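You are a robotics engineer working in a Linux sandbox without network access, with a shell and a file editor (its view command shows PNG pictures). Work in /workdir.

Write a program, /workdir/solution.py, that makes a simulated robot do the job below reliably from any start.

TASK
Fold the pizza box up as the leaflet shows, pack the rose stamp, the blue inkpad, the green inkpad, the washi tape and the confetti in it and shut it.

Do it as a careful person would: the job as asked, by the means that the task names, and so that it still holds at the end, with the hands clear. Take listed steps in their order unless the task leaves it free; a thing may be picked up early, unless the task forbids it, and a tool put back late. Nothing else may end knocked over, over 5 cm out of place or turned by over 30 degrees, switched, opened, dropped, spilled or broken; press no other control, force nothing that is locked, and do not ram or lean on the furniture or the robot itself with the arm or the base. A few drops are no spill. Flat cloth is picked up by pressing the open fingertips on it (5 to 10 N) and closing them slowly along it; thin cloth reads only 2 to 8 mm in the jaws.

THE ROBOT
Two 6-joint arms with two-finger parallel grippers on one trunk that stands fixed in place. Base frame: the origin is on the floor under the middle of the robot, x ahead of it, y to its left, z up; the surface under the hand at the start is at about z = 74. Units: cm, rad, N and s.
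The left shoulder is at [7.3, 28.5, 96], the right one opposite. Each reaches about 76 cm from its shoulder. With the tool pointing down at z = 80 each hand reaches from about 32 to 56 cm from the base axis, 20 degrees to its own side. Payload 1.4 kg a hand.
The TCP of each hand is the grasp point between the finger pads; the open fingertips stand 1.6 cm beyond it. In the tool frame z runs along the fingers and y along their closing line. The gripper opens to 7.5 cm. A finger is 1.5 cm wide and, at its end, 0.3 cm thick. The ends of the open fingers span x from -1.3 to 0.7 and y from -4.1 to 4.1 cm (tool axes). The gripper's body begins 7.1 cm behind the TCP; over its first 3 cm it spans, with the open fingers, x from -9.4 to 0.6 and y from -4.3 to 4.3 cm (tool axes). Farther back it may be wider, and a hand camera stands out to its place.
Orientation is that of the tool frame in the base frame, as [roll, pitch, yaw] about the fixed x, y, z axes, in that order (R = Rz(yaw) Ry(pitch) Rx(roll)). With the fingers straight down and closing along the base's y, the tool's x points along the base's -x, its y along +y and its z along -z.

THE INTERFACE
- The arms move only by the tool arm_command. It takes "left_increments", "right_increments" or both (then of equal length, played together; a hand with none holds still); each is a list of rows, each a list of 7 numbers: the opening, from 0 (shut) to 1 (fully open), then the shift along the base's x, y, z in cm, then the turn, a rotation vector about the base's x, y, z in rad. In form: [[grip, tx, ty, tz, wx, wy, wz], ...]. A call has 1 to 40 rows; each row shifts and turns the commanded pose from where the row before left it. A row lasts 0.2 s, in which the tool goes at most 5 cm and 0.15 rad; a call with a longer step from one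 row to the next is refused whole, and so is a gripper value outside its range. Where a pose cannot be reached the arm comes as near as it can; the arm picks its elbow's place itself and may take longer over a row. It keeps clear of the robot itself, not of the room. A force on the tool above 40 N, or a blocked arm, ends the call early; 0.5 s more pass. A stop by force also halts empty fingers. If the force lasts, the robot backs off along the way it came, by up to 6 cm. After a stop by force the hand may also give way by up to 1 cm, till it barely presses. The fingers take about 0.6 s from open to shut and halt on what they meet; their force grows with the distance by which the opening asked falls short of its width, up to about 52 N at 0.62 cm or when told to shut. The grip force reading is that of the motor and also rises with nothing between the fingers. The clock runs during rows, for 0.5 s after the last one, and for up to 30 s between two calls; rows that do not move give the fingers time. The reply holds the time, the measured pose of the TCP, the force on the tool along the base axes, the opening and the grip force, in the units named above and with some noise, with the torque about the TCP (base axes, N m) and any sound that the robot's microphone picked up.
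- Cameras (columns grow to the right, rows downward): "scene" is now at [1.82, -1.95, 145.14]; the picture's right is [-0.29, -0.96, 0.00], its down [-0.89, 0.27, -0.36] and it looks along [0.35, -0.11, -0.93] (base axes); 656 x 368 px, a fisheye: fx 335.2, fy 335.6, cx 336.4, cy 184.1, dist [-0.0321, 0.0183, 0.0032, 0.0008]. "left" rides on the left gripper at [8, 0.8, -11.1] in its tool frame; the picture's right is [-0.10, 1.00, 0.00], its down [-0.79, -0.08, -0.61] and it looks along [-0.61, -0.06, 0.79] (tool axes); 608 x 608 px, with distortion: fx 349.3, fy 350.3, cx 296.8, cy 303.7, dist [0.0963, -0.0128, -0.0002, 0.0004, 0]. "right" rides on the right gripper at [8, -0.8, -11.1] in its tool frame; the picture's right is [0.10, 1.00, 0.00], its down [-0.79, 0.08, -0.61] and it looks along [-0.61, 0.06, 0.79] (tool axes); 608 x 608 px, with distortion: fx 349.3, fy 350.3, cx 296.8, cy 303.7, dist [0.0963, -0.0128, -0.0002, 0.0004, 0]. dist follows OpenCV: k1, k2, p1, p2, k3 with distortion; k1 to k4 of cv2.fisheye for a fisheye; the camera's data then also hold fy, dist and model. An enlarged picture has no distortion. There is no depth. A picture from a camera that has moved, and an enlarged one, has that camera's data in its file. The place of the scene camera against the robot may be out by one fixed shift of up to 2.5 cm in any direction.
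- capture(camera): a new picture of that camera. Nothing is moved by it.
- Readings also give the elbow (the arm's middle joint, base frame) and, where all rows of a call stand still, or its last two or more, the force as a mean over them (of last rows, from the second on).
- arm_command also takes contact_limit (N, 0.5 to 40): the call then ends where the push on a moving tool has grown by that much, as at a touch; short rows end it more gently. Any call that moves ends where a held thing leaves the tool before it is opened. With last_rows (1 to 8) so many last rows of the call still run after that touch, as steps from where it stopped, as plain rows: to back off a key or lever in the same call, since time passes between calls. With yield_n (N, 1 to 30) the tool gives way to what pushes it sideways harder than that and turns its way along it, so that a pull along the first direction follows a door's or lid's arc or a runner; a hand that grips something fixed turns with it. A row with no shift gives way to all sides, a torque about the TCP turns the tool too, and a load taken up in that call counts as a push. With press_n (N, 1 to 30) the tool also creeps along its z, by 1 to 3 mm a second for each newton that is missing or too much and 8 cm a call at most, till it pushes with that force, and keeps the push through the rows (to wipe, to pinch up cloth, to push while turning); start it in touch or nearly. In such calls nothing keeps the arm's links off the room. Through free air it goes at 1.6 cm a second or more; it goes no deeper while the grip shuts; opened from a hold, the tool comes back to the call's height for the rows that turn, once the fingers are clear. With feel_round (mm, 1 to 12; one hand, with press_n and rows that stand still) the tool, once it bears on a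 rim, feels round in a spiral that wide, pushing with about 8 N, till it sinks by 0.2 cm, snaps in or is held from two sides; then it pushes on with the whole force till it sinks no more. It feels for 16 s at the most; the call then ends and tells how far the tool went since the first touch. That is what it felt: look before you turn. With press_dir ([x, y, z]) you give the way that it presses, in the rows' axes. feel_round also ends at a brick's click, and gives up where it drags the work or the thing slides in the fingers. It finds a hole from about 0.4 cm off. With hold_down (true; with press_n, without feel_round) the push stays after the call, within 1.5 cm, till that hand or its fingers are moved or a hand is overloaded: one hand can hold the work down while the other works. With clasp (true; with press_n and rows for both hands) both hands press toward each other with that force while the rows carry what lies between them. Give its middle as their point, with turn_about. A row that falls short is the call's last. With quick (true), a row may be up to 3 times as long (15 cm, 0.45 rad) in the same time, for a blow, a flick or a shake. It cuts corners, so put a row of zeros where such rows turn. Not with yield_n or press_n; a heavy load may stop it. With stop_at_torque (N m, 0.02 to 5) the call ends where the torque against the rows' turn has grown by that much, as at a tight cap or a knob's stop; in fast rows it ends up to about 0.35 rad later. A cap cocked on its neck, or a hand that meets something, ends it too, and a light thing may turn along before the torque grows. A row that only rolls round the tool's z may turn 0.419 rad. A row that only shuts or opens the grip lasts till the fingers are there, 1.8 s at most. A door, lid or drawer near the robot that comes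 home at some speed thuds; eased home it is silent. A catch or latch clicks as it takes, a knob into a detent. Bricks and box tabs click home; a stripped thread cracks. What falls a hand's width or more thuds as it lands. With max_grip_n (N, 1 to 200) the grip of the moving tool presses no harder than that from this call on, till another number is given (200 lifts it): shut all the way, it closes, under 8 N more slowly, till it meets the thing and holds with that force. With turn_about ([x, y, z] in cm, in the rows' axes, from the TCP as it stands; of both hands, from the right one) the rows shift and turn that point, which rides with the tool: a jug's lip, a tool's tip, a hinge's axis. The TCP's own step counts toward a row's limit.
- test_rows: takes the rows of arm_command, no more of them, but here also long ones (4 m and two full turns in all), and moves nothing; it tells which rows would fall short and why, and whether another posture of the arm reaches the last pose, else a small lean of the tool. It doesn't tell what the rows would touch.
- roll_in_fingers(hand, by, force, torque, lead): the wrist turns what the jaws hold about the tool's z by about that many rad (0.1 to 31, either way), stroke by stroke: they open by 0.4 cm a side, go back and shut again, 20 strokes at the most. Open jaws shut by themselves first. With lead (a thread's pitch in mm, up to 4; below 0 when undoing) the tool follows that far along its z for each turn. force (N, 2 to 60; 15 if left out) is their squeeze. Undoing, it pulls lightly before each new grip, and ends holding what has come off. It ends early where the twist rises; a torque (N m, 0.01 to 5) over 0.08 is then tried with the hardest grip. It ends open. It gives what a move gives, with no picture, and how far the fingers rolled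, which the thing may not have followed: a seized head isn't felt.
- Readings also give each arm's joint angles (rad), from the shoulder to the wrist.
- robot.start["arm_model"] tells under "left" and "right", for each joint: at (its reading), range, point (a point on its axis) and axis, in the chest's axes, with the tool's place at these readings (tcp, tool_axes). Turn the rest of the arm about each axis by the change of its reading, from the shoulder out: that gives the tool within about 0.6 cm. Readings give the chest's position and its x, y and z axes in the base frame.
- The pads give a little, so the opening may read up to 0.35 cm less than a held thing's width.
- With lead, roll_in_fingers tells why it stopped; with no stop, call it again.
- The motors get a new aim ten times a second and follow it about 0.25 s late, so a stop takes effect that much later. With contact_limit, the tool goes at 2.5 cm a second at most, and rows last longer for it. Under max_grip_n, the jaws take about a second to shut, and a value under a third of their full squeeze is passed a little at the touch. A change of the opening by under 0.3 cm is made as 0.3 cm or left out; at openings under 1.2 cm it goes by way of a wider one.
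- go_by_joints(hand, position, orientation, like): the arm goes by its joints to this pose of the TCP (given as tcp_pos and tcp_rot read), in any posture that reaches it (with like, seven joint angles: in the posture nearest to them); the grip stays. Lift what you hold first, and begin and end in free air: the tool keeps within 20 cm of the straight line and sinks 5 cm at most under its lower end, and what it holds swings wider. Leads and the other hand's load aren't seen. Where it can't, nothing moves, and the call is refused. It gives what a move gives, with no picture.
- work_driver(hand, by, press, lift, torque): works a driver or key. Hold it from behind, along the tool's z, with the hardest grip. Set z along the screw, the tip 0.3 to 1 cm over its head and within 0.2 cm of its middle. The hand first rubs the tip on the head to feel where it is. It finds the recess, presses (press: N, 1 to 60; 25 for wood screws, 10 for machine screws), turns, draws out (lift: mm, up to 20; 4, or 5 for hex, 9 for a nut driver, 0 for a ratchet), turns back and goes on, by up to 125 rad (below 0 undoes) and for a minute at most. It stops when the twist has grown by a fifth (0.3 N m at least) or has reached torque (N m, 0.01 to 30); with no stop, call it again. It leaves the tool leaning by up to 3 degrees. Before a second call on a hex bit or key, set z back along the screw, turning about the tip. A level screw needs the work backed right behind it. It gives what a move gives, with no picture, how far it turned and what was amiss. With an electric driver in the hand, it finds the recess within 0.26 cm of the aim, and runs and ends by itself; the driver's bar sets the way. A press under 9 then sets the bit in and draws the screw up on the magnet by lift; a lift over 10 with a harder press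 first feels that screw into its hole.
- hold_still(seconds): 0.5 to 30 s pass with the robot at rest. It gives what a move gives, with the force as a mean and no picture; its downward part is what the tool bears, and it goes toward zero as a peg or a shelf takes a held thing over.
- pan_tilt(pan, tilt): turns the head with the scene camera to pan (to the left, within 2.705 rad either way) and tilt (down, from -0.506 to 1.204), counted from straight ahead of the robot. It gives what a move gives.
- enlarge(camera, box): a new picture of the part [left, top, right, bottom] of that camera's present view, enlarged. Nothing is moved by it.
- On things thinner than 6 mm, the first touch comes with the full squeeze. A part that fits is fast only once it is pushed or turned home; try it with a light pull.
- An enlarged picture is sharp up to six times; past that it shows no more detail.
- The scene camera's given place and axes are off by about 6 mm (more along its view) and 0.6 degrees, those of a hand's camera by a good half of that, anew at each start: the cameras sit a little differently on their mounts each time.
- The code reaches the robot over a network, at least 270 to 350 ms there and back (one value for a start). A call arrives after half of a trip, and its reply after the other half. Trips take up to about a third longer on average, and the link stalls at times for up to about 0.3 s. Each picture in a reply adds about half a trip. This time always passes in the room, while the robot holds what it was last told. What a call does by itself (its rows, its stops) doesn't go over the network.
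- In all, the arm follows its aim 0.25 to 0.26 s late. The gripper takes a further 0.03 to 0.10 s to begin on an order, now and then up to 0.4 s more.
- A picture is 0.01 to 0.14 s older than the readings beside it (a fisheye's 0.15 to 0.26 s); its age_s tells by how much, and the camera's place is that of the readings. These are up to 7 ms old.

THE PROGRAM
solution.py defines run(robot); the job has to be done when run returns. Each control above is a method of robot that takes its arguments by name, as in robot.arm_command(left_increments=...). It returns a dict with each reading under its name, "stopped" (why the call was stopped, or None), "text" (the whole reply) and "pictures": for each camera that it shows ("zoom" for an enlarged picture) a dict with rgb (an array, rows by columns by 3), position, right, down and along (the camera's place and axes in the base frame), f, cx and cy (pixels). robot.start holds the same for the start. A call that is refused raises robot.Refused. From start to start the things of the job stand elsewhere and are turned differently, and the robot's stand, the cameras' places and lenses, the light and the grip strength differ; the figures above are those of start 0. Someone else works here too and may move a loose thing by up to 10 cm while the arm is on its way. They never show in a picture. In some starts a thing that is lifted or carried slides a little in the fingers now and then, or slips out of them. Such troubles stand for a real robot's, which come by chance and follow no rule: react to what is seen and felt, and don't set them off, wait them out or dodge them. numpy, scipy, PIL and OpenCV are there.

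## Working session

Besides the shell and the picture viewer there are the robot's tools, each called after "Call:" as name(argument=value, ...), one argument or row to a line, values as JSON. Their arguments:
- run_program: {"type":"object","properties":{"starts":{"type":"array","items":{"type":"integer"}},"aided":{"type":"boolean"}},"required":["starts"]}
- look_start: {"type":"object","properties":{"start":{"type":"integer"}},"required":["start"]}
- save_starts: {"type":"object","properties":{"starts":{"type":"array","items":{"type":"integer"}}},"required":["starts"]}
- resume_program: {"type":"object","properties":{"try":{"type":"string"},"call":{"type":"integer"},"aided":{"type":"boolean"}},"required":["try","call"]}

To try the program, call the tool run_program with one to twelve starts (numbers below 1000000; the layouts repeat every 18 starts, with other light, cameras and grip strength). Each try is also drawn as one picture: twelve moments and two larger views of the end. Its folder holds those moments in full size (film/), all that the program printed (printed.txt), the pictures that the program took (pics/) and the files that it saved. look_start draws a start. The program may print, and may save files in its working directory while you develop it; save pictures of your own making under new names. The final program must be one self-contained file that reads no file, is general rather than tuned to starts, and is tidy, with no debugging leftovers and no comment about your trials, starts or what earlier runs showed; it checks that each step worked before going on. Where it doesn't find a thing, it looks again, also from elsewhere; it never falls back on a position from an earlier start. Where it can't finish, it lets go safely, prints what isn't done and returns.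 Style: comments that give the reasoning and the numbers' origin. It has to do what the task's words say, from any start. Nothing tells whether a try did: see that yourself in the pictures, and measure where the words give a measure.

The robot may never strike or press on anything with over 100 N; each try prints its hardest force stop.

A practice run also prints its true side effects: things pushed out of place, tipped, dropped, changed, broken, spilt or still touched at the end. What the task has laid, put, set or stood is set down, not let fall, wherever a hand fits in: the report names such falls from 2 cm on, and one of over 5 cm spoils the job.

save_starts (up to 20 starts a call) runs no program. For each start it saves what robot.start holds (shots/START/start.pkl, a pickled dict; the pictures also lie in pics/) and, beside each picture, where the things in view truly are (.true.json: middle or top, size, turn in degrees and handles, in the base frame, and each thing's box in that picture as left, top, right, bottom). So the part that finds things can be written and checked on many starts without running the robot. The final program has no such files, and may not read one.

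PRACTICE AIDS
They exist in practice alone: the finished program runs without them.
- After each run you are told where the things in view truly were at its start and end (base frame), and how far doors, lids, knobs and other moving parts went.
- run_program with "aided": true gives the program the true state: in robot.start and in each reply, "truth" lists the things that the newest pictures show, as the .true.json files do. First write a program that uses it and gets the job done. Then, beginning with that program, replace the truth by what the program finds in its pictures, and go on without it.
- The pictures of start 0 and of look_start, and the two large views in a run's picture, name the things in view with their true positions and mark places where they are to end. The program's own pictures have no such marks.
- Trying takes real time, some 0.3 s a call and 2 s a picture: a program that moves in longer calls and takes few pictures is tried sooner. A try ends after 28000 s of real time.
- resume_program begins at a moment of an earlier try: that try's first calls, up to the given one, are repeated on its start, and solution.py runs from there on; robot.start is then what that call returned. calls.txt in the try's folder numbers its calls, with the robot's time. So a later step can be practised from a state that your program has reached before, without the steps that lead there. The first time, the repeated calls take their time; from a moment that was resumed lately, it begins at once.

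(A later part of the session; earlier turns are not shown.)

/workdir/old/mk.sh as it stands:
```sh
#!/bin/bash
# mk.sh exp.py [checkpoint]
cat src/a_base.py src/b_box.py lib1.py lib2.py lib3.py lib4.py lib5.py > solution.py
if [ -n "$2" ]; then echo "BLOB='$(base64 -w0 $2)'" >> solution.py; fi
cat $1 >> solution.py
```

```bash
cd /workdir && ls && wc -l src/*.py && cat mk.sh && cat x3.py
```

```text
dev0.py
devlib.py
lib.py
mk.sh
mont.py
old
pics
runs
shots
solution.py
src
start0
t1.py
t2.py
t3.py
t4.py
t5.py
t6.py
t7.py
w
x1.py
x2.py
x3.py
  178 src/a_base.py
  122 src/b_box.py
  261 src/c_vision.py
  202 src/d_belief.py
  211 src/e_arms.py
  112 src/f_eyes.py
   72 src/g_section.py
  265 src/h_crease.py
  222 src/i_tray.py
  115 src/j_lid.py
 1760 total
#!/bin/bash
# mk.sh [dev files...]
cat src/*.py > solution.py
if [ -n "$1" ]; then cat devlib.py "$@" >> solution.py; fi
def run(robot):
    j=devjob(robot,Closer)
    j.belief.put_box([40,15,0]); j.survey(180); j.get_bearings(); j.survey()
    a,b=j.sides_by_reach(j.belief.place[0])
    Vs=[(4,10),(6,12),(2,6),(4,14)]; k=int(j.belief.place[1])
    FOCUS.add(a); j.V=Vs[k%4]; j.crease(a,55,150); j.settle(39)
    for n in (b,'wingL','wingR','flap'):
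        k+=1; j.V=Vs[k%4]; FOCUS.clear(); FOCUS.add(n)
        try: j.lift(n)
        except Trouble as t: j.recover(t)
        j.inspect(); j.note('angle',n,j.belief.angle(n))
```

```bash
cd /workdir && cat src/h_crease.py
```

```text
# ---------------------------------------------------------------- breaking creases

class Creaser(Eyes):
    """Slides the box about, and breaks the creases of panels that lie flat on the table.

    The card springs back: folded to an angle, it stays at about 0.6 of it less 7 degrees. So a
    panel that is to stand upright has to be folded nearly flat onto its neighbour first."""

    def approach(self, hand, name, strokes, styles, height=6.0):
        """Choose the style (side, lean, shift, and what else the strokes take) in which the hand works
        at a crease most easily, hover over the first stroke and look. Gives the section as now seen."""
        def section(style):
            return Section(self.belief.place, name, *style[:3])

        def poses(style):
            first, *rest = strokes(section(style), *style[3:])
            return [raised(first, height), first, *rest]

        style = self.choose(hand, styles, poses)
        self.note("style", name, style, self.last_ease)
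        self.hover(hand, lambda: poses(style)[0])
        return (section(style), *style[3:])

    def hover(self, hand, pose_now):
        """Go to a pose that depends on the box's place, and look; again if that showed it elsewhere."""
        for _ in range(3):
            self.travel(hand, pose_now(), squeeze=40)
            self.look(hand)
            if np.linalg.norm(pose_now().tip - self.pose(hand).tip) < 1.5:
                return
        raise Trouble(f"the {hand} hand doesn't get over its work")

    def land(self, hand, pose):
        """Come down gently on the card or table, learn its height from the touch, then press in full."""
        share = 4 / np.linalg.norm(pose.force)
        self.move(hand, raised(pose, 1.2), step=2)
        self.move(hand, pose._replace(force=share * pose.force, moment=share * pose.moment), step=0.4, hold=1)
        tip = self.pose(hand).tip
        self.note("touch", tip - pose.tip)
        if abs(tip[2] - pose.tip[2]) > 0.9:
            raise Trouble(f"the {hand} hand met no surface where it should have")
        self.belief.touch(hand, self.posture[hand].q, tip, pose.tip[2])
        self.move(hand, pose, hold=1)

    def take_off(self, hand, pose, height=7.0):
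        """Ease off a pressing pose before rising, so that nothing is dragged along."""
        self.move(hand, raised(pose, 0.6), raised(pose, height), step=3)

    def misfit(self, places, best_x):
        """How badly the box, as it is now folded, would lie at each of these places (x, y, yaw).

        By the arms' joint ranges, both hands take all their poses with its middle near (40, 15) and
        the lid straight to the left. But its low parts, and the finger that has yet to get at the
        edge of each flat panel, must be clear of the other things; and it must not tip off the table."""
        belief = self.belief
        card = Shape((0, 0, 0), belief.angles).points()
        needs = [card[card[:, 2] < TABLE + 3, :2], [(0, -11)]]
        for name, (middle, inward, width) in SECTIONS.items():
            if belief.angle(name) < 18 and name != "back":
                finger = middle - np.array(inward) * (13.7 if name == "front" else width + 1.5)
                needs.append([finger + off * np.array(inward[::-1]) for off in (-2, 2)])

        def field_at(field, points):
            c, s = np.cos(places[:, 2:]), np.sin(places[:, 2:])
            u, v = np.transpose(points)
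            return Table.lookup(field, np.stack([places[:, :1] + c * u - s * v, places[:, 1:2] + s * u + c * v], -1)).min(1)

        crowded = np.maximum(1.0 - field_at(self.table.free, np.vstack(needs)), 0)
        hanging = np.maximum(1.0 - field_at(self.table.inside, [(-8.1, -7), (-8.1, 25), (0, -20)]), 0)
        off = (places - (best_x, 15, -0.03)) / (1.2, 3.0, 0.06)
        return dots(off, off) + (6 * crowded) ** 2 + (3 * hanging) ** 2

    def carry(self, name, goal):
        """Take a standing side wall between the jaws and draw the box to another place (x, y, yaw)."""
        def strokes(cut, depth, tilt):
            return [self.astride(cut.at(place), 90 + tilt, tilt, CARD, depth, shut=True)
                    for place in np.linspace(self.belief.place, goal, 4)]

        tilts = np.clip(self.belief.angle(name) - 90, -20, 0) * np.array([1, 0.5, 0])
        cut, depth, tilt = self.take_edge(name, strokes, self.styles(*zip(tilts)))
        poses = strokes(cut, depth, tilt)
        self.belief.loosen(3, 10)
        self.move("left", *[raised(pose, 0.3) for pose in poses], poses[-1], step=1.5, hold=1)
        self.belief.put_box(goal)
        self.release(cut.at(goal), tilt, depth)

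    def settle(self, best_x=40.0):
        """Move the box to the best place for the work, unless it lies nearly as well already
        or has no wall yet to be taken by."""
        belief = self.belief
        places = corners(np.arange(35, 44, 0.5), np.arange(10, 33, 0.75), np.arange(-0.2, 0.15, 0.04))
        for _ in range(2):
            misfit = self.misfit(np.vstack([belief.place, places]), best_x)
            goal = places[misfit[1:].argmin()]
            walls = [name for name in self.sides_by_reach(min(belief.place[0], goal[0])) if belief.angle(name) > 48]
            if not walls or misfit[0] < misfit.min() + 4 or (np.abs(goal - belief.place) < (0.7, 0.7, 0.05)).all():
                return
            self.note("settle", belief.place, misfit[0], goal, misfit.min())
            self.carry(walls[0], goal)
            self.inspect()

    @staticmethod
    def sides_by_reach(x):
        """The two side walls of a box this far ahead, the handier one first."""
        return ("sideL", "sideR") if x > 38 else ("sideR", "sideL")

    @staticmethod
    def styles(*extras):
        """Ways to hold the hand at a crease, the plainest first; extras are tried at each of them."""
        return [(side, lean, 0.0, *extra) for extra in extras or [()] for lean in (0, 12, -12, 24, -24) for side in (1, -1)]

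    def lift(self, name):
        """Raise a flat panel's edge a little. One finger pins the card at the crease, the other
        closes on the panel's cut edge, and the hand tilts about the pinning finger."""
        def strokes(cut, tilt):
            return [cut.jaws(-1.7, WIDE, inner=(1.3, CARD), on_inner=(0, -12), on_outer=(0, -self.V[0])),
                    cut.jaws(tilt, 4.5, inner=(0, CARD), on_inner=(0, -10))]

        cut, tilt = self.approach("left", name, strokes, self.styles((40,), (33,), (27,)))
        self.land("left", strokes(cut, tilt)[0])
        gap = self.grip("left", 0, self.V[1], hold=5)
        self.note("lift", self.V, gap, cut.fingers(self.pose("left"), gap), tilt, cut.lean)
        x = cut.fingers(self.pose("left"), gap)[0][0]
        caught = gap > 3
        self.belief.expect(name, max(self.belief.angle(name), 0.4 * tilt), 7)
        if caught:
            self.move("left", *[cut.jaws(t, gap, inner=(x, CARD), on_inner=(0, t / 8 - 15), shut=True) for t in np.linspace(0, tilt, 5)])
            self.note("lifted", self.posture["left"].gap)
        self.move("left", cut.jaws(tilt * caught, gap, inner=(x, CARD + 0.5), shut=True))
        self.grip("left", WIDE, 40, hold=3)
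        self.move("left", cut.jaws(tilt * caught / 2, WIDE, inner=(x, 7)))
        self.belief.loosen(0.5, 2)

    V = 4, 10

    @staticmethod
    def astride(cut, angle, tilt, gap, depth, back=0.0, shut=False):
        """The outer finger reaches this far past the edge of a panel at an angle, and stands back from it."""
        x, z = along_panels((cut.width, angle)) - depth * ray(90 + tilt) - back * face(90 + tilt)
        return cut.jaws(tilt, gap, outer=(x, max(z, 0.25)), shut=shut)

    def take_edge(self, name, strokes_after, styles):
        """Take a panel whose edge is off the table between the jaws. They lean outward, so that
        the outer finger gets under the edge and the panel stands up as they shut."""
        def depth(cut, tilt):
            return np.clip((cut.width * sin(self.belief.angle(name)) - 0.3) / cos(tilt), 1.2, 2.0)

        def strokes(cut, tilt, *more):
            return [self.astride(cut, self.belief.angle(name), tilt, 6, depth(cut, tilt), 1),
                    *strokes_after(cut, depth(cut, tilt), *more)]

        cut, tilt, *more = self.approach("left", name, strokes, styles, height=5)
        angle, deep = self.belief.angle(name), depth(cut, tilt)
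        between = min(angle - tilt, 80)  # the angle between the panel and the pads

        def gap(between):
            return deep * cos(between) / sin(between) + 0.2

        self.move("left", self.astride(cut, angle, tilt, 6, -0.5, 1), self.astride(cut, angle, tilt, 6, deep, 1),
                  self.astride(cut, angle, tilt, min(gap(between) + 1, 6), deep, 0.4), step=1.5)
        closing = [self.astride(cut, b + tilt, tilt, gap(b), deep) for b in np.linspace(between, 62, 4) if between < 62]
        self.move("left", *closing, self.astride(cut, 78 + tilt, tilt, 0.5, deep, shut=True),
                  self.astride(cut, 90 + tilt, tilt, CARD, deep, shut=True), step=1, hold=3)
        self.belief.loosen(0.7, 3)
        self.note("pinch", self.posture["left"].gap, tilt, more, cut.lean)
        if not 0.07 < self.posture["left"].gap < 0.5:
            raise Trouble("the jaws missed the card")
        return (cut, deep, tilt, *more)

    def release(self, cut, tilt, depth):
        """Open the jaws round a panel that they hold, and draw them off it."""
        self.move("left", self.astride(cut, 90 + tilt, tilt, 3.4, depth, 1.9), hold=2)
        self.move("left", self.astride(cut, 90 + tilt, tilt, 3.4, depth - 5, 1.9))
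        self.belief.loosen(1, 4)

    def bend(self, name):
        """Take a raised panel by its edge and fold it some 35 degrees past upright."""
        def strokes(cut, depth, tilt):
            return [self.astride(cut, 90 + tilt, tilt, CARD, depth)]

        styles = self.styles((-20, 38), (-12, 38), (-20, 32), (-12, 32), (-8, 27))
        cut, depth, start, tilt = self.take_edge(name, strokes, styles)
        self.move("left", *[self.astride(cut, 90 + t, t, CARD, depth, shut=True) for t in np.linspace(start, tilt, 7)[1:]])
        self.note("bent")
        self.belief.expect(name, 0.6 * (90 + tilt) - 12, 8)
        # Let go of while bent, the card would shove the box away.
        self.move("left", *[self.astride(cut, 90 + t, t, CARD, depth, shut=True) for t in np.linspace(tilt, start, 5)[1:]])
        self.release(cut, start, depth)

    def nip(self, name, angle, force):
        """Fold a standing panel nearly flat. The inner finger pins the card just beyond where the
        panel's edge will come down, and the outer one closes in and presses the panel over."""
        def reach(cut):
            return float(np.clip(WIDE - 0.6 - cut.width * cos(self.belief.angle(name)), 3.0, cut.width + 0.1))

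        def pressing(cut, pin, angle, push):
            outer = along_panels((0.57 * pin, angle), off=-CARD / 2)
            push = push * face(angle)
            return cut.span((pin, 0.3), outer, on_inner=(-push[0], -14 - push[1]), on_outer=push)

        def opened(cut, pin, tilt):
            return cut.jaws(tilt, WIDE - (tilt - 8) / 10 * pin / 5, inner=(pin, 0.2), on_inner=(0, -14))

        def strokes(cut):
            return [opened(cut, reach(cut), 8), pressing(cut, reach(cut), 120, 0)]

        cut, = self.approach("left", name, strokes, self.styles(), height=7)
        pin = reach(cut)
        angle = min(angle, 165 - 10 * (cut.width - pin))  # else the edge would meet the inner finger
        self.land("left", opened(cut, pin, 8))
        way = [opened(cut, pin, tilt) for tilt in (8, 14, 21, 27)] + [pressing(cut, pin, 120, 0), pressing(cut, pin, 138, 1)]
        self.move("left", *way[1:], pressing(cut, pin, angle - 8, force / 2), hold=1)
        self.move("left", pressing(cut, pin, angle, force), hold=2)
        self.note("nip", pin, angle, force, cut.lean)
        self.belief.expect(name, 0.6 * angle - 10, 7)
        self.move("left", pressing(cut, pin, 150, 0), *way[::-1])
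        self.take_off("left", way[0])
        self.belief.loosen(0.5, 2)

    def crease(self, name, least, over):
        """Work on a panel till it stands by itself at the least angle, folding it over to another.

        The hand leans outward at times, so near panels need room before the robot, and far ones reach."""
        nips = 0
        for _ in range(14):
            angle = self.belief.angle(name)
            self.note("angle", name, angle)
            if angle >= least - 3 * max(nips - 1, 0):
                return
            try:
                self.settle(38 if name.endswith("R") else 40)
                if angle < 18:
                    self.lift(name)
                elif angle < 48:
                    self.bend(name)
                else:
                    self.nip(name, over + 3 * nips, 5 + nips)
                    nips += 1
            except Trouble as trouble:
                self.belief.expect(name, self.belief.angle(name), 20)
                self.recover(trouble)
            self.inspect()
        raise GiveUp(f"the crease of the {name} doesn't hold")

    def let_go(self):
        """Open the jaws a little and draw the hands up from whatever they are at."""
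        for hand in HANDS:
            here = self.pose(hand)
            if here.tip[2] < TABLE + 9:
                gap = min(WIDE, self.posture[hand].gap + 2)
                try:
                    self.move(hand, here._replace(gap=gap), hold=2, squeeze=40)
                    self.move(hand, raised(here._replace(gap=gap), TABLE + 9 - here.tip[2]), step=2)
                except Trouble as trouble:
                    print(f"while letting go: {trouble}")

    def recover(self, trouble):
        print(f"trying again: {trouble}")
        self.belief.loosen(1, 4)
        self.let_go()

    def note(self, *what):
        pass
```

```bash
cd /workdir && cat src/a_base.py src/b_box.py src/g_section.py
```

```text
import math
from collections import namedtuple
from functools import lru_cache

import cv2
import numpy as np
from scipy import ndimage
from scipy.spatial import ConvexHull, cKDTree
from scipy.spatial.transform import Rotation

UP = np.array([0.0, 0.0, 1.0])
HANDS = ("left", "right")
TABLE = 74.0
TRAY_FLOOR, TRAY_RIM = 0.4, 1.2  # heights over the table
OPEN = 7.5  # the jaws' full opening
TIP = 1.6  # from the TCP to the fingers' ends


class Trouble(Exception):
    """A step did not go as planned; the caller backs off, looks and tries again."""


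class Lost(Trouble):
    """The box is not where it was believed to be."""


class GiveUp(Exception):
    """A step has used up its tries."""


# ---------------------------------------------------------------- geometry

def unit(v):
    v = np.asarray(v, float)
    return v / np.maximum(np.linalg.norm(v, axis=-1, keepdims=True), 1e-12)


def cross(a, b):
    return np.array([a[1] * b[2] - a[2] * b[1], a[2] * b[0] - a[0] * b[2], a[0] * b[1] - a[1] * b[0]])


def dots(a, b):
    return (a * b).sum(-1)


def sin(degrees):
    return math.sin(math.radians(degrees))


def cos(degrees):
    return math.cos(math.radians(degrees))


def turn(vector):
    """Rotation matrix of a rotation vector."""
    return cv2.Rodrigues(np.asarray(vector, float))[0]


def turn_of(matrix):
    """Rotation vector of a rotation matrix."""
    return Rotation.from_matrix(matrix).as_rotvec()


def angle_about(axis, a, b):
    """The angle (rad) about an axis that takes direction a to direction b."""
    return math.atan2(axis @ cross(a, b), a @ b - (axis @ a) * (axis @ b))


def axes(z, x):
    """Tool axes with the fingers along z and the camera side as near to x as can be."""
    z = unit(z)
    x = unit(np.asarray(x, float) - z * np.dot(x, z))
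    return np.column_stack([x, cross(z, x), z])


def corners(xs, ys, zs):
    return np.array([(x, y, z) for x in xs for y in ys for z in zs], float)


def hand_parts(gap):
    """Convex parts of a hand in tool axes, from the fingers' ends: two fingers, housing, wrist, camera.

    The sizes are those of the robot's description; the fingers' taper (2.6 cm thick and 7.5 cm
    deep at their root, straight on the camera's side) is as the hand cameras show it."""
    parts = [np.vstack([corners((-0.7, 0.5), (s * gap / 2, s * (gap / 2 + 0.3)), (0,)),
                        corners((-6.8, 0.7), (s * gap / 2, s * (gap / 2 + 2.6)), (-7.9,))]) for s in (-1, 1)]
    half = max(4.6, gap / 2 + 2.6)
    return parts + [corners((-9.4, 1.0), (-half, half), (-7.9, -12.0)), corners((-8.0, -0.5), (-3.5, 3.5), (-12.0, -23.0)),
                    corners((1.0, 10.5), (-2.2, 2.2), (-11.5, -15.5))]


@lru_cache(maxsize=None)
def hand_faces(gap):
    return [ConvexHull(part).equations for part in hand_parts(gap)]


def clearance(tip, R, gap, points):
    """About how far a hand is from the nearest of these points; negative if one is inside it."""
    local = (points - tip) @ R
    return min((local @ faces[:, :3].T + faces[:, 3]).max(1).min() for faces in hand_faces(round(gap * 2) / 2))


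def hand_points(tip, R, gap):
    """Points on a hand's parts: their corners and the thirds between them."""
    return tip + np.vstack([((2 * part[:, None] + part) / 3).reshape(-1, 3) for part in hand_parts(gap)]) @ R.T


class Chain:
    """Kinematics of one arm, from robot.start["arm_model"], for the point between the fingers' ends."""

    # Link masses (kg) of a light arm of this size; they only shape the sag that Belief learns.
    MASS = np.array([0.15, 1.24, 0.85, 0.46, 0.35, 0.55])

    def __init__(self, start, hand):
        model = start["arm_model"][hand]
        used = [i for i, (low, high) in enumerate(model["range"]) if high > low]
        chest, chest_axes = np.array(start["chest position"], float), np.array(start["chest axes"], float)
        self.at = np.array(model["at"])[used]
        self.low, self.high = np.array(model["range"])[used].T
        self.points = np.array(model["point"])[used] @ chest_axes + chest
        self.dirs = unit(np.array(model["axis"])[used] @ chest_axes)
        u, _, vt = np.linalg.svd((np.array(model["tool_axes"]) @ chest_axes).T)
        self.tool = u @ vt
        self.tip = np.array(model["tcp"]) @ chest_axes + chest + TIP * self.tool[:, 2]
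        p, a = self.points, self.dirs
        self.wrist = p[5] + a[5] * ((p[4] - p[5]) @ a[5])  # where the last two axes meet
        self.upper, self.fore = p[2] - p[1], p[3] - p[2]
        self.bend = angle_about(a[2], self.upper, self.fore)
        self.handed = np.sign(a[4] @ cross(a[3], a[5]))
        self.low[2] = self.at[2] - self.bend + 0.15  # short of the stretched elbow, which is singular

    def forward(self, q):
        """The tip, the tool axes, and each joint's point and axis at the joint angles q."""
        R, t = np.eye(3), np.zeros(3)
        points, dirs = np.empty((6, 3)), np.empty((6, 3))
        for i in range(6):
            points[i], dirs[i] = R @ self.points[i] + t, R @ self.dirs[i]
            step = turn(dirs[i] * (q[i] - self.at[i]))
            R, t = step @ R, step @ (t - points[i]) + points[i]
        return R @ self.tip + t, R @ self.tool, points, dirs

    def inverse(self, tip, R):
        """Joint angles (elbow up) for a pose; they lie beyond the ranges where it can't be reached.

        The wrist lies in the plane of the three pitch joints, which fixes the first joint; the
        tool's axis then fixes the wrist's joints, and the law of cosines the elbow."""
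        p, a = self.points, self.dirs
        change = R @ self.tool.T
        wrist = tip + change @ (self.wrist - self.tip)
        swing = angle_about(a[0], self.wrist - p[0], wrist - p[0])
        back = turn(-swing * a[0])
        wrist, change = p[0] + back @ (wrist - p[0]), back @ change
        roll_axis = change @ a[5]
        pitch = angle_about(a[3], a[4], self.handed * cross(a[3], roll_axis))
        pitched = turn(pitch * a[3])
        yaw = angle_about(a[4], a[5], pitched.T @ roll_axis)
        x = self.tool[:, 0]
        roll = angle_about(a[5], x, turn(-yaw * a[4]) @ pitched.T @ change @ x)
        span = wrist + pitched @ (p[3] - self.wrist) - p[1]
        upper, fore = self.upper @ self.upper, self.fore @ self.fore
        cosine = (span @ span - upper - fore) / (2 * math.sqrt(upper * fore))
        elbow = (math.acos(max(cosine, -1)) if cosine < 1 else 1 - cosine) - self.bend
        shoulder = angle_about(a[1], self.upper + turn(elbow * a[2]) @ self.fore, span)
        q = self.at + [swing, shoulder, elbow, pitch - shoulder - elbow, yaw, roll]
        middle = (self.low + self.high) / 2
        return middle + (q - middle + math.pi) % (2 * math.pi) - math.pi

    def room(self, q):
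        """How far (rad) the nearest joint is from the end of its range; negative beyond it."""
        return float(np.minimum(q - self.low, self.high - q).min())

    def weight(self, q):
        """The torque (N m) of the arm's own weight on each joint."""
        _, R, p, a = self.forward(q)
        middles = np.vstack([p[0], (p[1:5] + p[2:6]) / 2, p[5] + 3 * R[:, 2]])
        return np.array([a[i] @ cross(self.MASS[i:] @ (middles[i:] - p[i]), -0.0981 * UP) for i in range(6)])


# ---------------------------------------------------------------- the blank

# The blank, in its own frame: u across (right side at +u), v from the front wall toward the lid,
# origin under the middle of the bottom. Each panel: parent, a point on its crease, the crease's
# axis (a positive angle folds it up and in) and its outline as it lies flat.
CARD = 0.16
RIM_STEP = 0.5  # between the points by which an outline is compared with a picture


def _both(half):
    return half + [(-u, v) for u, v in reversed(half)]


def _panels():
    panels = {
        "bottom": (None, None, None, _both([(8.13, -7.06), (8.13, 7.06)])),
        "front": ("bottom", (0, -7.06), (-1, 0), _both([(8.2, -12.3), (8.2, -7.06)])),
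        "top": ("front", (0, -12.23), (-1, 0), _both([(7.9, -12.81), (7.9, -12.23)])),
        "inner": ("top", (0, -12.81), (-1, 0), _both(
            [(2.7, -17.9), (2.95, -18.17), (6.05, -18.17), (6.3, -17.9), (7.6, -17.9), (7.88, -12.81)])),
        "back": ("bottom", (0, 7.06), (1, 0), _both([(8.15, 7.06), (8.15, 12.3)])),
        "lid": ("back", (0, 12.2), (1, 0), _both([(7.78, 12.2), (7.78, 25.5)])),
        "flap": ("lid", (0, 25.4), (1, 0), _both([(7.3, 25.4), (6.1, 29.95)])),
    }
    for s, name in ((-1, "L"), (1, "R")):
        def mirrored(points):
            return [(s * u, v) for u, v in points][::s]
        panels["side" + name] = ("bottom", (s * 8.13, 0), (0, -s), mirrored(
            [(8.13, -6.88), (13.3, -6.88), (13.3, 6.88), (8.13, 6.88)]))
        ear = [(8.4, 6.78), (13.15, 6.78), (13.15, 10.75), (12.15, 12.75), (8.4, 12.75)]
        panels["earB" + name] = ("side" + name, (0, 6.78), (1, 0), mirrored(ear))
        panels["earF" + name] = ("side" + name, (0, -6.78), (-1, 0), mirrored([(u, -v) for u, v in ear[::-1]]))
        panels["wing" + name] = ("lid", (s * 7.66, 0), (0, -s), mirrored(
            [(7.66, 12.85), (8.55, 13.0), (9.45, 13.55), (10.35, 14.5), (11.25, 15.85), (12.15, 17.6),
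             (12.15, 23.3), (7.66, 25.0)]))
    return panels


PANELS = _panels()
NAMES = list(PANELS)
INDEX = {name: k for k, name in enumerate(NAMES)}
OUTLINES = [np.array(PANELS[name][3], np.float32) for name in NAMES]


def _carried():
    """CARRIED[k, j]: panel k turns with the crease of panel j."""
    carried = np.zeros((len(NAMES), len(NAMES)))
    for k, name in enumerate(NAMES[1:], 1):
        carried[k] = carried[INDEX[PANELS[name][0]]]
        carried[k, k] = 1
    return carried


def _sides(outline):
    """Each side of an anticlockwise outline: its start, its run and its outward direction."""
    run = np.roll(outline, -1, 0) - outline
    return outline, run, unit(run[:, ::-1] * (1, -1))


def _rim():
    """Points along all outlines: panel, place, outward direction, and whether the edge is a cut one."""
    rim = []
    for k, name in enumerate(NAMES):
        kin = [OUTLINES[INDEX[n]] for n in NAMES if PANELS[n][0] == name or n == PANELS[name][0]]
        for start, run, out in zip(*_sides(OUTLINES[k])):
            count = int(np.linalg.norm(run) / RIM_STEP)
            for point in start + run * (np.arange(count)[:, None] + 0.5) / max(count, 1):
                cut = all(cv2.pointPolygonTest(o, tuple(point + 0.1 * out), False) < 0 for o in kin)
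                rim.append((k, [*point, CARD / 2], [*out, 0.0], cut))
    return [np.array(column) for column in zip(*rim)]


CARRIED = _carried()
HULLS = [_sides(cv2.convexHull(outline)[:, 0]) for outline in OUTLINES]
RIM_PANEL, RIM_POINT, RIM_OUT, RIM_CUT = _rim()
PIVOTS = np.array([[*(PANELS[name][1] or (0, 0)), CARD / 2] for name in NAMES])
CREASES = np.array([[*(PANELS[name][2] or (0, 0)), 0.0] for name in NAMES])


class Shape:
    """The blank at a place (x, y, yaw in rad) with its creases at given angles (degrees, as NAMES).

    R[k] and t[k] take the flat points of panel k to the base frame."""

    def __init__(self, place, angles):
        self.R, self.t = np.empty((len(NAMES), 3, 3)), np.empty((len(NAMES), 3))
        self.R[0], self.t[0] = turn(place[2] * UP), (place[0], place[1], TABLE)
        for k, name in enumerate(NAMES[1:], 1):
            parent = INDEX[PANELS[name][0]]
            fold = turn(math.radians(angles[k]) * CREASES[k])
            self.R[k] = self.R[parent] @ fold
            self.t[k] = self.R[parent] @ (PIVOTS[k] - fold @ PIVOTS[k]) + self.t[parent]

    def outline(self, k):
        return np.c_[OUTLINES[k], np.full(len(OUTLINES[k]), CARD / 2)] @ self.R[k].T + self.t[k]

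    def rim(self):
        """The rim's points, with their outward directions and their panels' normals."""
        R = self.R[RIM_PANEL]
        return (np.einsum("nij,nj->ni", R, RIM_POINT) + self.t[RIM_PANEL],
                np.einsum("nij,nj->ni", R, RIM_OUT), R[:, :, 2])

    def points(self):
        """Points all over the card: the rim, and the rim drawn in toward each panel's middle."""
        rim = self.rim()[0]
        middles = np.array([self.outline(k).mean(0) for k in range(len(NAMES))])[RIM_PANEL]
        return np.vstack([rim[::2], ((rim + middles) / 2)[::4]])

    def hits(self, eye, points):
        """For each line of sight and panel, how far behind the point it meets that panel (inf: nowhere)."""
        rays = points - eye
        length = np.linalg.norm(rays, axis=1)
        behind = np.full((len(points), len(NAMES)), np.inf)
        for k, (start, _, out) in enumerate(HULLS):
            origin, local = (eye - self.t[k]) @ self.R[k], rays @ self.R[k]
            share = (CARD / 2 - origin[2]) / np.where(np.abs(local[:, 2]) < 1e-6, 1e-6, local[:, 2])
            spot = origin[:2] + share[:, None] * local[:, :2]
            inside = (share > 0) & (spot @ out.T <= dots(start, out)).all(1)
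            behind[inside, k] = ((share - 1) * length)[inside]
        return behind


# ---------------------------------------------------------------- poses at a crease

WIDE = 7.4  # the opening used for work, just short of the jaws' stop

# For each crease that is worked on: its middle, the way to the card's middle, and the panel's width.
SECTIONS = {
    "sideL": ((-8.13, 0), (1, 0), 5.17), "sideR": ((8.13, 0), (-1, 0), 5.17),
    "wingL": ((-7.66, 20.4), (1, 0), 4.49), "wingR": ((7.66, 20.4), (-1, 0), 4.49),
    "flap": ((0, 25.4), (0, -1), 4.55), "front": ((0, -7.06), (0, 1), 5.17), "back": ((0, 7.06), (0, -1), 5.14),
}


def ray(angle):
    """In a section: the way along a panel that is folded up by this angle."""
    return np.array([-cos(angle), sin(angle)])


def face(angle):
    """In a section: the way that such a panel's inner face looks."""
    return np.array([sin(angle), cos(angle)])


def along_panels(*panels, off=0.0):
    """In a section: the end of a chain of (length, crease angle), off the last panel to its inner side."""
    point, total = np.array([0, CARD / 2]), 0.0
    for length, angle in panels:
        total += angle
        point = point + length * ray(total)
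    return point + off * face(total)


def in_box(place, u, v, z=0.0):
    return (place[0], place[1], TABLE) + turn(place[2] * UP) @ (u, v, z)


class Section:
    """The upright plane across a crease, in which a fold is planned: x runs inward from the crease, z up.

    The jaws close within that plane, with an inner and an outer finger. The hand's camera points
    to one side along the crease; the hand may lean that way, and work off the crease's middle."""

    def __init__(self, place, name, side=1, lean=0.0, shift=0.0):
        middle, inward, self.width = SECTIONS[name]
        self.plane = np.array([turn(place[2] * UP) @ (*inward, 0), UP])
        self.along = side * cross(UP, self.plane[0])
        self.origin = in_box(place, *middle) + shift * self.along
        self.lean = lean
        self.at = lambda place: Section(place, name, side, lean, shift)

    def jaws(self, tilt, gap, inner=None, outer=None, on_inner=(0, 0), on_outer=(0, 0), shut=False):
        """The pose with one finger's end at a given point and the hand tilted inward by so many
        degrees, each finger pushing with a given force. Shut, the jaws squeeze what keeps that gap."""
        half = face(90 + tilt) * gap / 2
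        middle = inner - half if outer is None else outer + half
        down = -ray(90 + tilt) @ self.plane
        tip = self.origin + middle @ self.plane - 0.5 * abs(sin(self.lean)) * down  # its corner leads
        R = axes(cos(self.lean) * down - sin(self.lean) * self.along, self.along)
        a, b = on_inner @ self.plane, on_outer @ self.plane
        return Pose(tip, R, 0.0 if shut else gap, a + b, cross(half @ self.plane, a - b))

    def span(self, inner, outer, **pushes):
        """The pose with the two fingers' ends at these points."""
        x, z = np.subtract(inner, outer)
        return self.jaws(-math.degrees(math.atan2(z, x)), min(math.hypot(x, z), WIDE), inner=inner, **pushes)

    def fingers(self, pose, gap):
        """Where the inner and the outer finger's end are in a pose."""
        x, z = -self.plane @ pose.R[:, 2]
        middle, half = self.plane @ (pose.tip - self.origin), face(90 + math.degrees(math.atan2(x, z))) * gap / 2
        return middle + half, middle - half
```

```bash
cd /workdir && cat src/e_arms.py src/f_eyes.py
```

```text
# ---------------------------------------------------------------- moving the arms

# Where the middle of the fingers' ends is to be, with the force (N) and moment (N cm) to give there.
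Pose = namedtuple("Pose", "tip R gap force moment", defaults=(np.zeros(3), np.zeros(3)))
Posture = namedtuple("Posture", "q gap")

# The robot's own platform ends 16 cm ahead, 12 to 15 cm over the table; the arms stand on it.
BODY = np.vstack([corners((8, 12, 16), np.arange(-42, 43, 2), (86, 89)),
                  corners((6, 11), (-35, -30, -25, 25, 30, 35), (92, 96, 100))])
NOTHING = np.array([[0.0, 0.0, -100.0]])  # a point that is in no hand's way


def raised(pose, height):
    """The same pose, higher up and with no push."""
    return Pose(pose.tip + height * UP, pose.R, pose.gap)


def other(hand):
    return HANDS[1 - HANDS.index(hand)]


class Arms:
    """Moves the hands to true poses. The joints are springs, so a push is asked for by aiming past it."""

    STIFFNESS = np.array([80.0, 80.0, 80.0, 10.0, 10.0, 10.0])  # N m a rad, from pressing on the table
    FRICTION = np.array([2.3, 6.0, 3.5, 4.0, 4.0, 4.5]) * 1e-3  # rad that each joint trails its aim

    def __init__(self, robot):
        self.robot = robot
        self.chains = {hand: Chain(robot.start, hand) for hand in HANDS}
        self.belief = Belief(self.chains)
        self.clutter = np.empty((0, 3))  # points on the leaflet, the tray and all else on the table
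        self.heard = ""
        self.posture = {}
        self.read(robot.start)
        self.gap = {hand: min(OPEN, self.posture[hand].gap) for hand in HANDS}
        self.bias = {hand: np.zeros(6) for hand in HANDS}
        self.aim, self.sent, self.slip = {}, {}, {}
        self.start_over()

    def read(self, reply):
        self.reply = reply
        for hand in HANDS:
            R = Rotation.from_euler("xyz", reply[hand + "_tcp_rot"]).as_matrix()
            q = self.chains[hand].inverse(np.array(reply[hand + "_tcp_pos"]) + TIP * R[:, 2], R)
            self.posture[hand] = Posture(q, reply[hand + "_finger_gap"])
        self.heard += "".join(line for line in reply["text"].splitlines() if line.startswith("heard"))

    def start_over(self):
        """At the start and after a stop, the commanded pose is the measured one."""
        for hand in HANDS:
            self.aim[hand] = self.sent[hand] = self.posture[hand].q
            self.slip[hand] = np.zeros(6)

    def pose(self, hand):
        tip, R, _, _ = self.belief.arm(hand, self.posture[hand].q)
        return Pose(tip, R, self.gap[hand])

    def trim(self, hand):
        """With the hand at rest in free air, take out part of its lag; all of it, if that is no mere friction."""
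        lag = self.aim[hand] - self.posture[hand].q
        self.bias[hand] = self.bias[hand] + np.where(np.abs(lag) > 0.025, 0.8, 0.3) * lag

    def joints(self, hand, pose):
        """The joint angles to aim at for a true pose and push."""
        chain = self.chains[hand]
        true = chain.inverse(pose.tip, pose.R)
        q = true - self.belief.joint_error(hand, true - self.belief.joint_error(hand, true))
        _, _, points, dirs = chain.forward(true)
        torque = (np.cross(dirs, pose.tip - points) @ pose.force + dirs @ pose.moment) / 100
        return q + torque * (1 / self.STIFFNESS + Belief.SAG)

    def ease(self, hand, poses, avoid=NOTHING):
        """How comfortably the hand takes all these poses: the least room (rad) in a joint's range,
        with 10 cm of space round the hand counting as one rad."""
        least = np.inf
        for pose in poses:
            near = self.clutter[np.abs(self.clutter - pose.tip).max(1) < 20]
            bulk = pose.tip + np.vstack(hand_parts(pose.gap)[2:]) @ pose.R.T
            space = min(clearance(*pose[:3], BODY) - 1, clearance(*pose[:3], np.vstack([near, avoid])),
                        bulk[:, 2].min() - TABLE)
            least = min(least, self.chains[hand].room(self.joints(hand, pose)), space / 10)
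            if least < -0.3:
                break
        return least

    def choose(self, hand, options, poses_for, avoid=NOTHING, enough=0.1):
        """The first option whose poses the hand takes with ease, or else about as well as any other's."""
        tried = []
        for option in options:
            tried.append((self.ease(hand, poses_for(option), avoid), option))
            if tried[-1][0] > enough:
                break
        best = max(ease for ease, _ in tried)
        self.last_ease, option = next(pair for pair in tried if pair[0] >= best - 0.025)
        return option

    def between(self, hand, q0, q1, step):
        """Postures from q0 to q1 that keep a row to this many cm and under the 0.15 rad allowed."""
        count = 1
        while True:
            qs = q0 + (q1 - q0) * np.linspace(0, 1, count + 1)[:, None]
            poses = [self.chains[hand].forward(q)[:2] for q in qs]
            worst = max(max(np.linalg.norm(b[0] - a[0]) / step, np.linalg.norm(turn_of(b[1] @ a[1].T)) / 0.125)
                        for a, b in zip(poses, poses[1:]))
            if worst <= 1:
                return qs[1:]
            count = max(count + 1, int(count * worst))

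    def track(self, hand, poses, step, start=None):
        """Postures, one a row, through these poses. A pose a little out of reach is come near to."""
        chain = self.chains[hand]
        track = [start or Posture(self.aim[hand], self.gap[hand])]
        for pose in poses:
            q = self.joints(hand, pose)
            if chain.room(q) < -0.15:
                raise Trouble(f"the {hand} hand can't reach {np.round(pose.tip, 1)}")
            qs = self.between(hand, track[-1].q, np.clip(q, chain.low + 0.03, chain.high - 0.03), step)
            track += map(Posture, qs, np.linspace(track[-1].gap, pose.gap, len(qs) + 1)[1:])
        return track[1:]

    def play(self, tracks, hold=0, squeeze=None):
        """Run one track a hand, then stand for some rows. Each joint is aimed ahead by its friction."""
        count = max(map(len, tracks.values())) + hold
        rows = {hand: [] for hand in tracks}
        for hand, track in tracks.items():
            chain = self.chains[hand]
            tip, R, _, _ = chain.forward(self.sent[hand])
            for q, gap in track + track[-1:] * (count - len(track)):
                self.slip[hand] = np.clip(self.slip[hand] + (q - self.aim[hand]) / 0.005, -1, 1)
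                ahead = q + self.slip[hand] * self.FRICTION
                sent = np.clip(ahead + self.bias[hand], chain.low + 0.01, chain.high - 0.01)
                tip1, R1, _, _ = chain.forward(sent)
                shift, spin = tip1 - tip - TIP * (R1[:, 2] - R[:, 2]), turn_of(R1 @ R.T)
                share = 1 / max(1, np.linalg.norm(shift) / 4.9, np.linalg.norm(spin) / 0.148)
                if share < 1:  # a new trim can make a row too long; the next row catches up
                    sent = self.sent[hand] + 0.97 * share * (sent - self.sent[hand])
                    tip1, R1, _, _ = chain.forward(sent)
                    shift, spin = tip1 - tip - TIP * (R1[:, 2] - R[:, 2]), turn_of(R1 @ R.T)
                rows[hand].append([float(x) for x in (np.clip(gap / OPEN, 0, 1), *shift, *spin)])
                self.aim[hand], self.sent[hand], self.gap[hand], tip, R = q, sent, gap, tip1, R1
        options = {} if squeeze is None else {"max_grip_n": squeeze}
        for i in range(0, count, 40):
            try:
                self.read(self.robot.arm_command(**{h + "_increments": r[i:i + 40] for h, r in rows.items()}, **options))
                stop = self.reply["stopped"] or ("out of reach" if "out of reach" in self.reply["text"] else None)
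            except self.robot.Refused as refusal:
                stop = refusal
            if stop:
                self.start_over()
                raise Trouble(f"stopped: {stop}")

    def move(self, hand, *poses, step=4.0, hold=0, squeeze=None):
        self.play({hand: self.track(hand, poses, step)}, hold, squeeze)

    def grip(self, hand, gap, squeeze, hold=4):
        """Work the jaws alone; they take about a second under a set squeeze."""
        self.play({hand: [Posture(self.aim[hand], gap)]}, hold, squeeze)
        return self.posture[hand].gap

    def route(self, hand, goal, things):
        """A track to a pose that keeps clear of these points, the table, the body and the other hand.

        It is the straight one in the joints if that will do, else one that rises or draws back
        first and comes down or in at the end. Nearness at either end can't be helped."""
        here = self.pose(hand)
        partner = self.pose(other(hand))
        points = np.vstack([things, BODY, hand_points(*partner[:3])])

        def space(tip, R, gap):
            return min(clearance(tip, R, gap, points), hand_points(tip, R, gap)[:, 2].min() - TABLE)

        def ways(pose):
            return [[]] + [[Pose(pose.tip + length * way, pose.R, pose.gap)] for length in (4, 8, 13)
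                           for way in (UP, -pose.R[:, 2])]

        ends = [(pose.tip, space(*pose[:3])) for pose in (here, goal)]
        vias = [a + b for a in ways(here) for b in ways(goal)]
        vias.sort(key=lambda via: sum(np.linalg.norm(b.tip - a.tip) for a, b in zip([here] + via, via + [goal])))
        home = self.lookout(hand, here.gap)
        vias += [a + [home] + b for a in ways(here)[3:] for b in ways(goal)[3:]]
        best = -np.inf, None
        for via in vias:
            if via and self.ease(hand, via) < 0:
                continue
            track = self.track(hand, via + [goal], 4.2)
            margin = np.inf
            for q, gap in track:
                tip, R, _, _ = self.belief.arm(hand, q)
                wanted = min(2.0, *(near - 0.3 + 0.15 * np.linalg.norm(tip - end) for end, near in ends))
                margin = min(margin, space(tip, R, gap) - wanted)
                if margin < best[0]:
                    break
            best = max(best, (margin, track), key=lambda pair: pair[0])
            if margin >= 0:
                break
        return best[1]

    @staticmethod
    def lookout(hand, gap):
        """A pose high up in front of the arm, from which everything else can be reached."""
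        s = 1 if hand == "left" else -1
        return Pose(np.array([34.0, 26.0 * s, 99.0]), axes((0.35, 0, -1), (-1, 0, 0)), gap)

    @staticmethod
    def parking(hand):
        """A pose out to the side, where the arm hides nothing of the work from the head's camera."""
        s = 1 if hand == "left" else -1
        return Pose(np.array([24.0, 50.0 * s, 98.0]), axes((0.15, 0.15 * s, -1), (-0.7, -0.7 * s, 0)), OPEN)


# ---------------------------------------------------------------- looking

class Eyes(Arms):
    """Takes pictures and keeps the belief in step with them."""

    HEAD_POSES = ((0.15, 1.1), (0.4, 1.05), (-0.15, 1.15))  # pan and tilt; the first shows the whole work

    def __init__(self, robot):
        super().__init__(robot)
        self.fingers_seen = dict.fromkeys(HANDS, 0)
        self.table = None
        self.head = None  # the head's camera, as a view of the whole table

    def things(self):
        return np.vstack([self.belief.shape().points(), self.clutter])

    def travel(self, hand, pose, squeeze=None):
        self.play({hand: self.route(hand, pose, self.things())}, squeeze=squeeze)

    def park(self, *hands):
        self.play({hand: self.route(hand, self.parking(hand), self.things()) for hand in hands}, squeeze=40)

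    def picture(self, camera):
        view = View(self.robot.capture(camera=camera)["pictures"][camera])
        if camera in HANDS and self.fingers_seen[camera] < 3 and self.posture[camera].gap > 7:
            self.fingers_seen[camera] += self.belief.see_fingers(view, camera, self.posture[camera])
        return view

    def close_up(self, points):
        """An enlarged picture of these points from the head's camera."""
        pixels = self.head.project(points)
        low, high = np.maximum(pixels.min(0) - 15, 0), np.minimum(pixels.max(0) + 15, self.head.size - 1)
        if (high - low).min() < 20:
            raise Trouble("that lies outside the head camera's view")
        return View(self.robot.enlarge(camera="scene", box=[int(x) for x in (*low, *high)])["pictures"]["zoom"])

    def overview(self):
        """The whole table from the head."""
        self.head = self.picture("scene")
        self.belief.camera(self.head, "scene", self.posture)
        return self.head

    def see_from_head(self, share=0.55):
        return self.belief.see(self.close_up(self.belief.shape().points()), "scene", self.posture, share)

    def find_box(self, swing=50):
        """Search the whole table for the box, turned by up to so many degrees from what is believed."""
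        belief = self.belief
        yaws = belief.place[2] + np.radians(np.arange(-swing, swing + 1, 5))
        before = belief.x.copy(), belief.P.copy()
        belief.put_box(search_box(self.overview(), belief.angles, yaws))
        if self.see_from_head():
            belief.x[2] = (belief.x[2] + math.pi) % (2 * math.pi) - math.pi
            return True
        belief.x, belief.P = before
        return False

    def survey(self, swing=50):
        """With the arms out of the way, find the box and map what else is on the table."""
        self.park(*HANDS)
        for pan, tilt in self.HEAD_POSES:
            self.read(self.robot.pan_tilt(pan=pan, tilt=tilt))
            self.read(self.robot.hold_still(seconds=0.5))
            if self.find_box(swing):
                self.table = Table(self.overview(), self.belief.shape())
                self.clutter = self.table.points
                return
            self.belief.doubt = np.maximum(2 * self.belief.doubt, 3)
            swing = 180
        raise GiveUp("the box can't be found")

    def inspect(self):
        """Take the arms away and look at the whole box, whose creases creep and whose place may have changed."""
        self.park(*HANDS)
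        self.belief.relax(5)
        if not self.see_from_head(0.7):
            self.survey()

    def see(self, hand):
        """Fit the box to a picture from a hand at rest; if it isn't where it was, search near there."""
        view = self.picture(hand)
        p, R = view.p, view.R
        for doubt in (2, 6):
            self.belief.relax(doubt)
            if self.belief.see(view, hand, self.posture):
                return True
            view.p, view.R = p, R
            self.belief.loosen(2, 6)
        return False

    def look(self, hand):
        self.trim(hand)
        if not self.see(hand):
            raise Lost(f"the {hand} hand doesn't see the box where it should be")

    def get_bearings(self):
        """Each hand looks at the blank from a few sides, which shows most of its arm's errors."""
        for hand, rolls in (("left", (0, 70, -70)), ("right", (0, 50, -50))):
            middle = np.array([*self.belief.place[:2], TABLE])
            outward = unit((middle - self.chains[hand].points[0]) * (1, 1, 0))

            def pose(roll, back, lean):
                camera = turn(math.radians(roll) * UP) @ -outward
                return Pose(middle - back * outward + 3 * camera + 12 * UP, axes(sin(lean) * outward - cos(lean) * UP, camera), OPEN)

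            options = [(back, lean) for back in (0, 5, 10, 15) for lean in (0, 20, 35)]
            for roll in rolls:
                self.travel(hand, pose(roll, *self.choose(hand, options, lambda o: [pose(roll, *o)], enough=0.2)))
                self.look(hand)
            self.park(hand)
```

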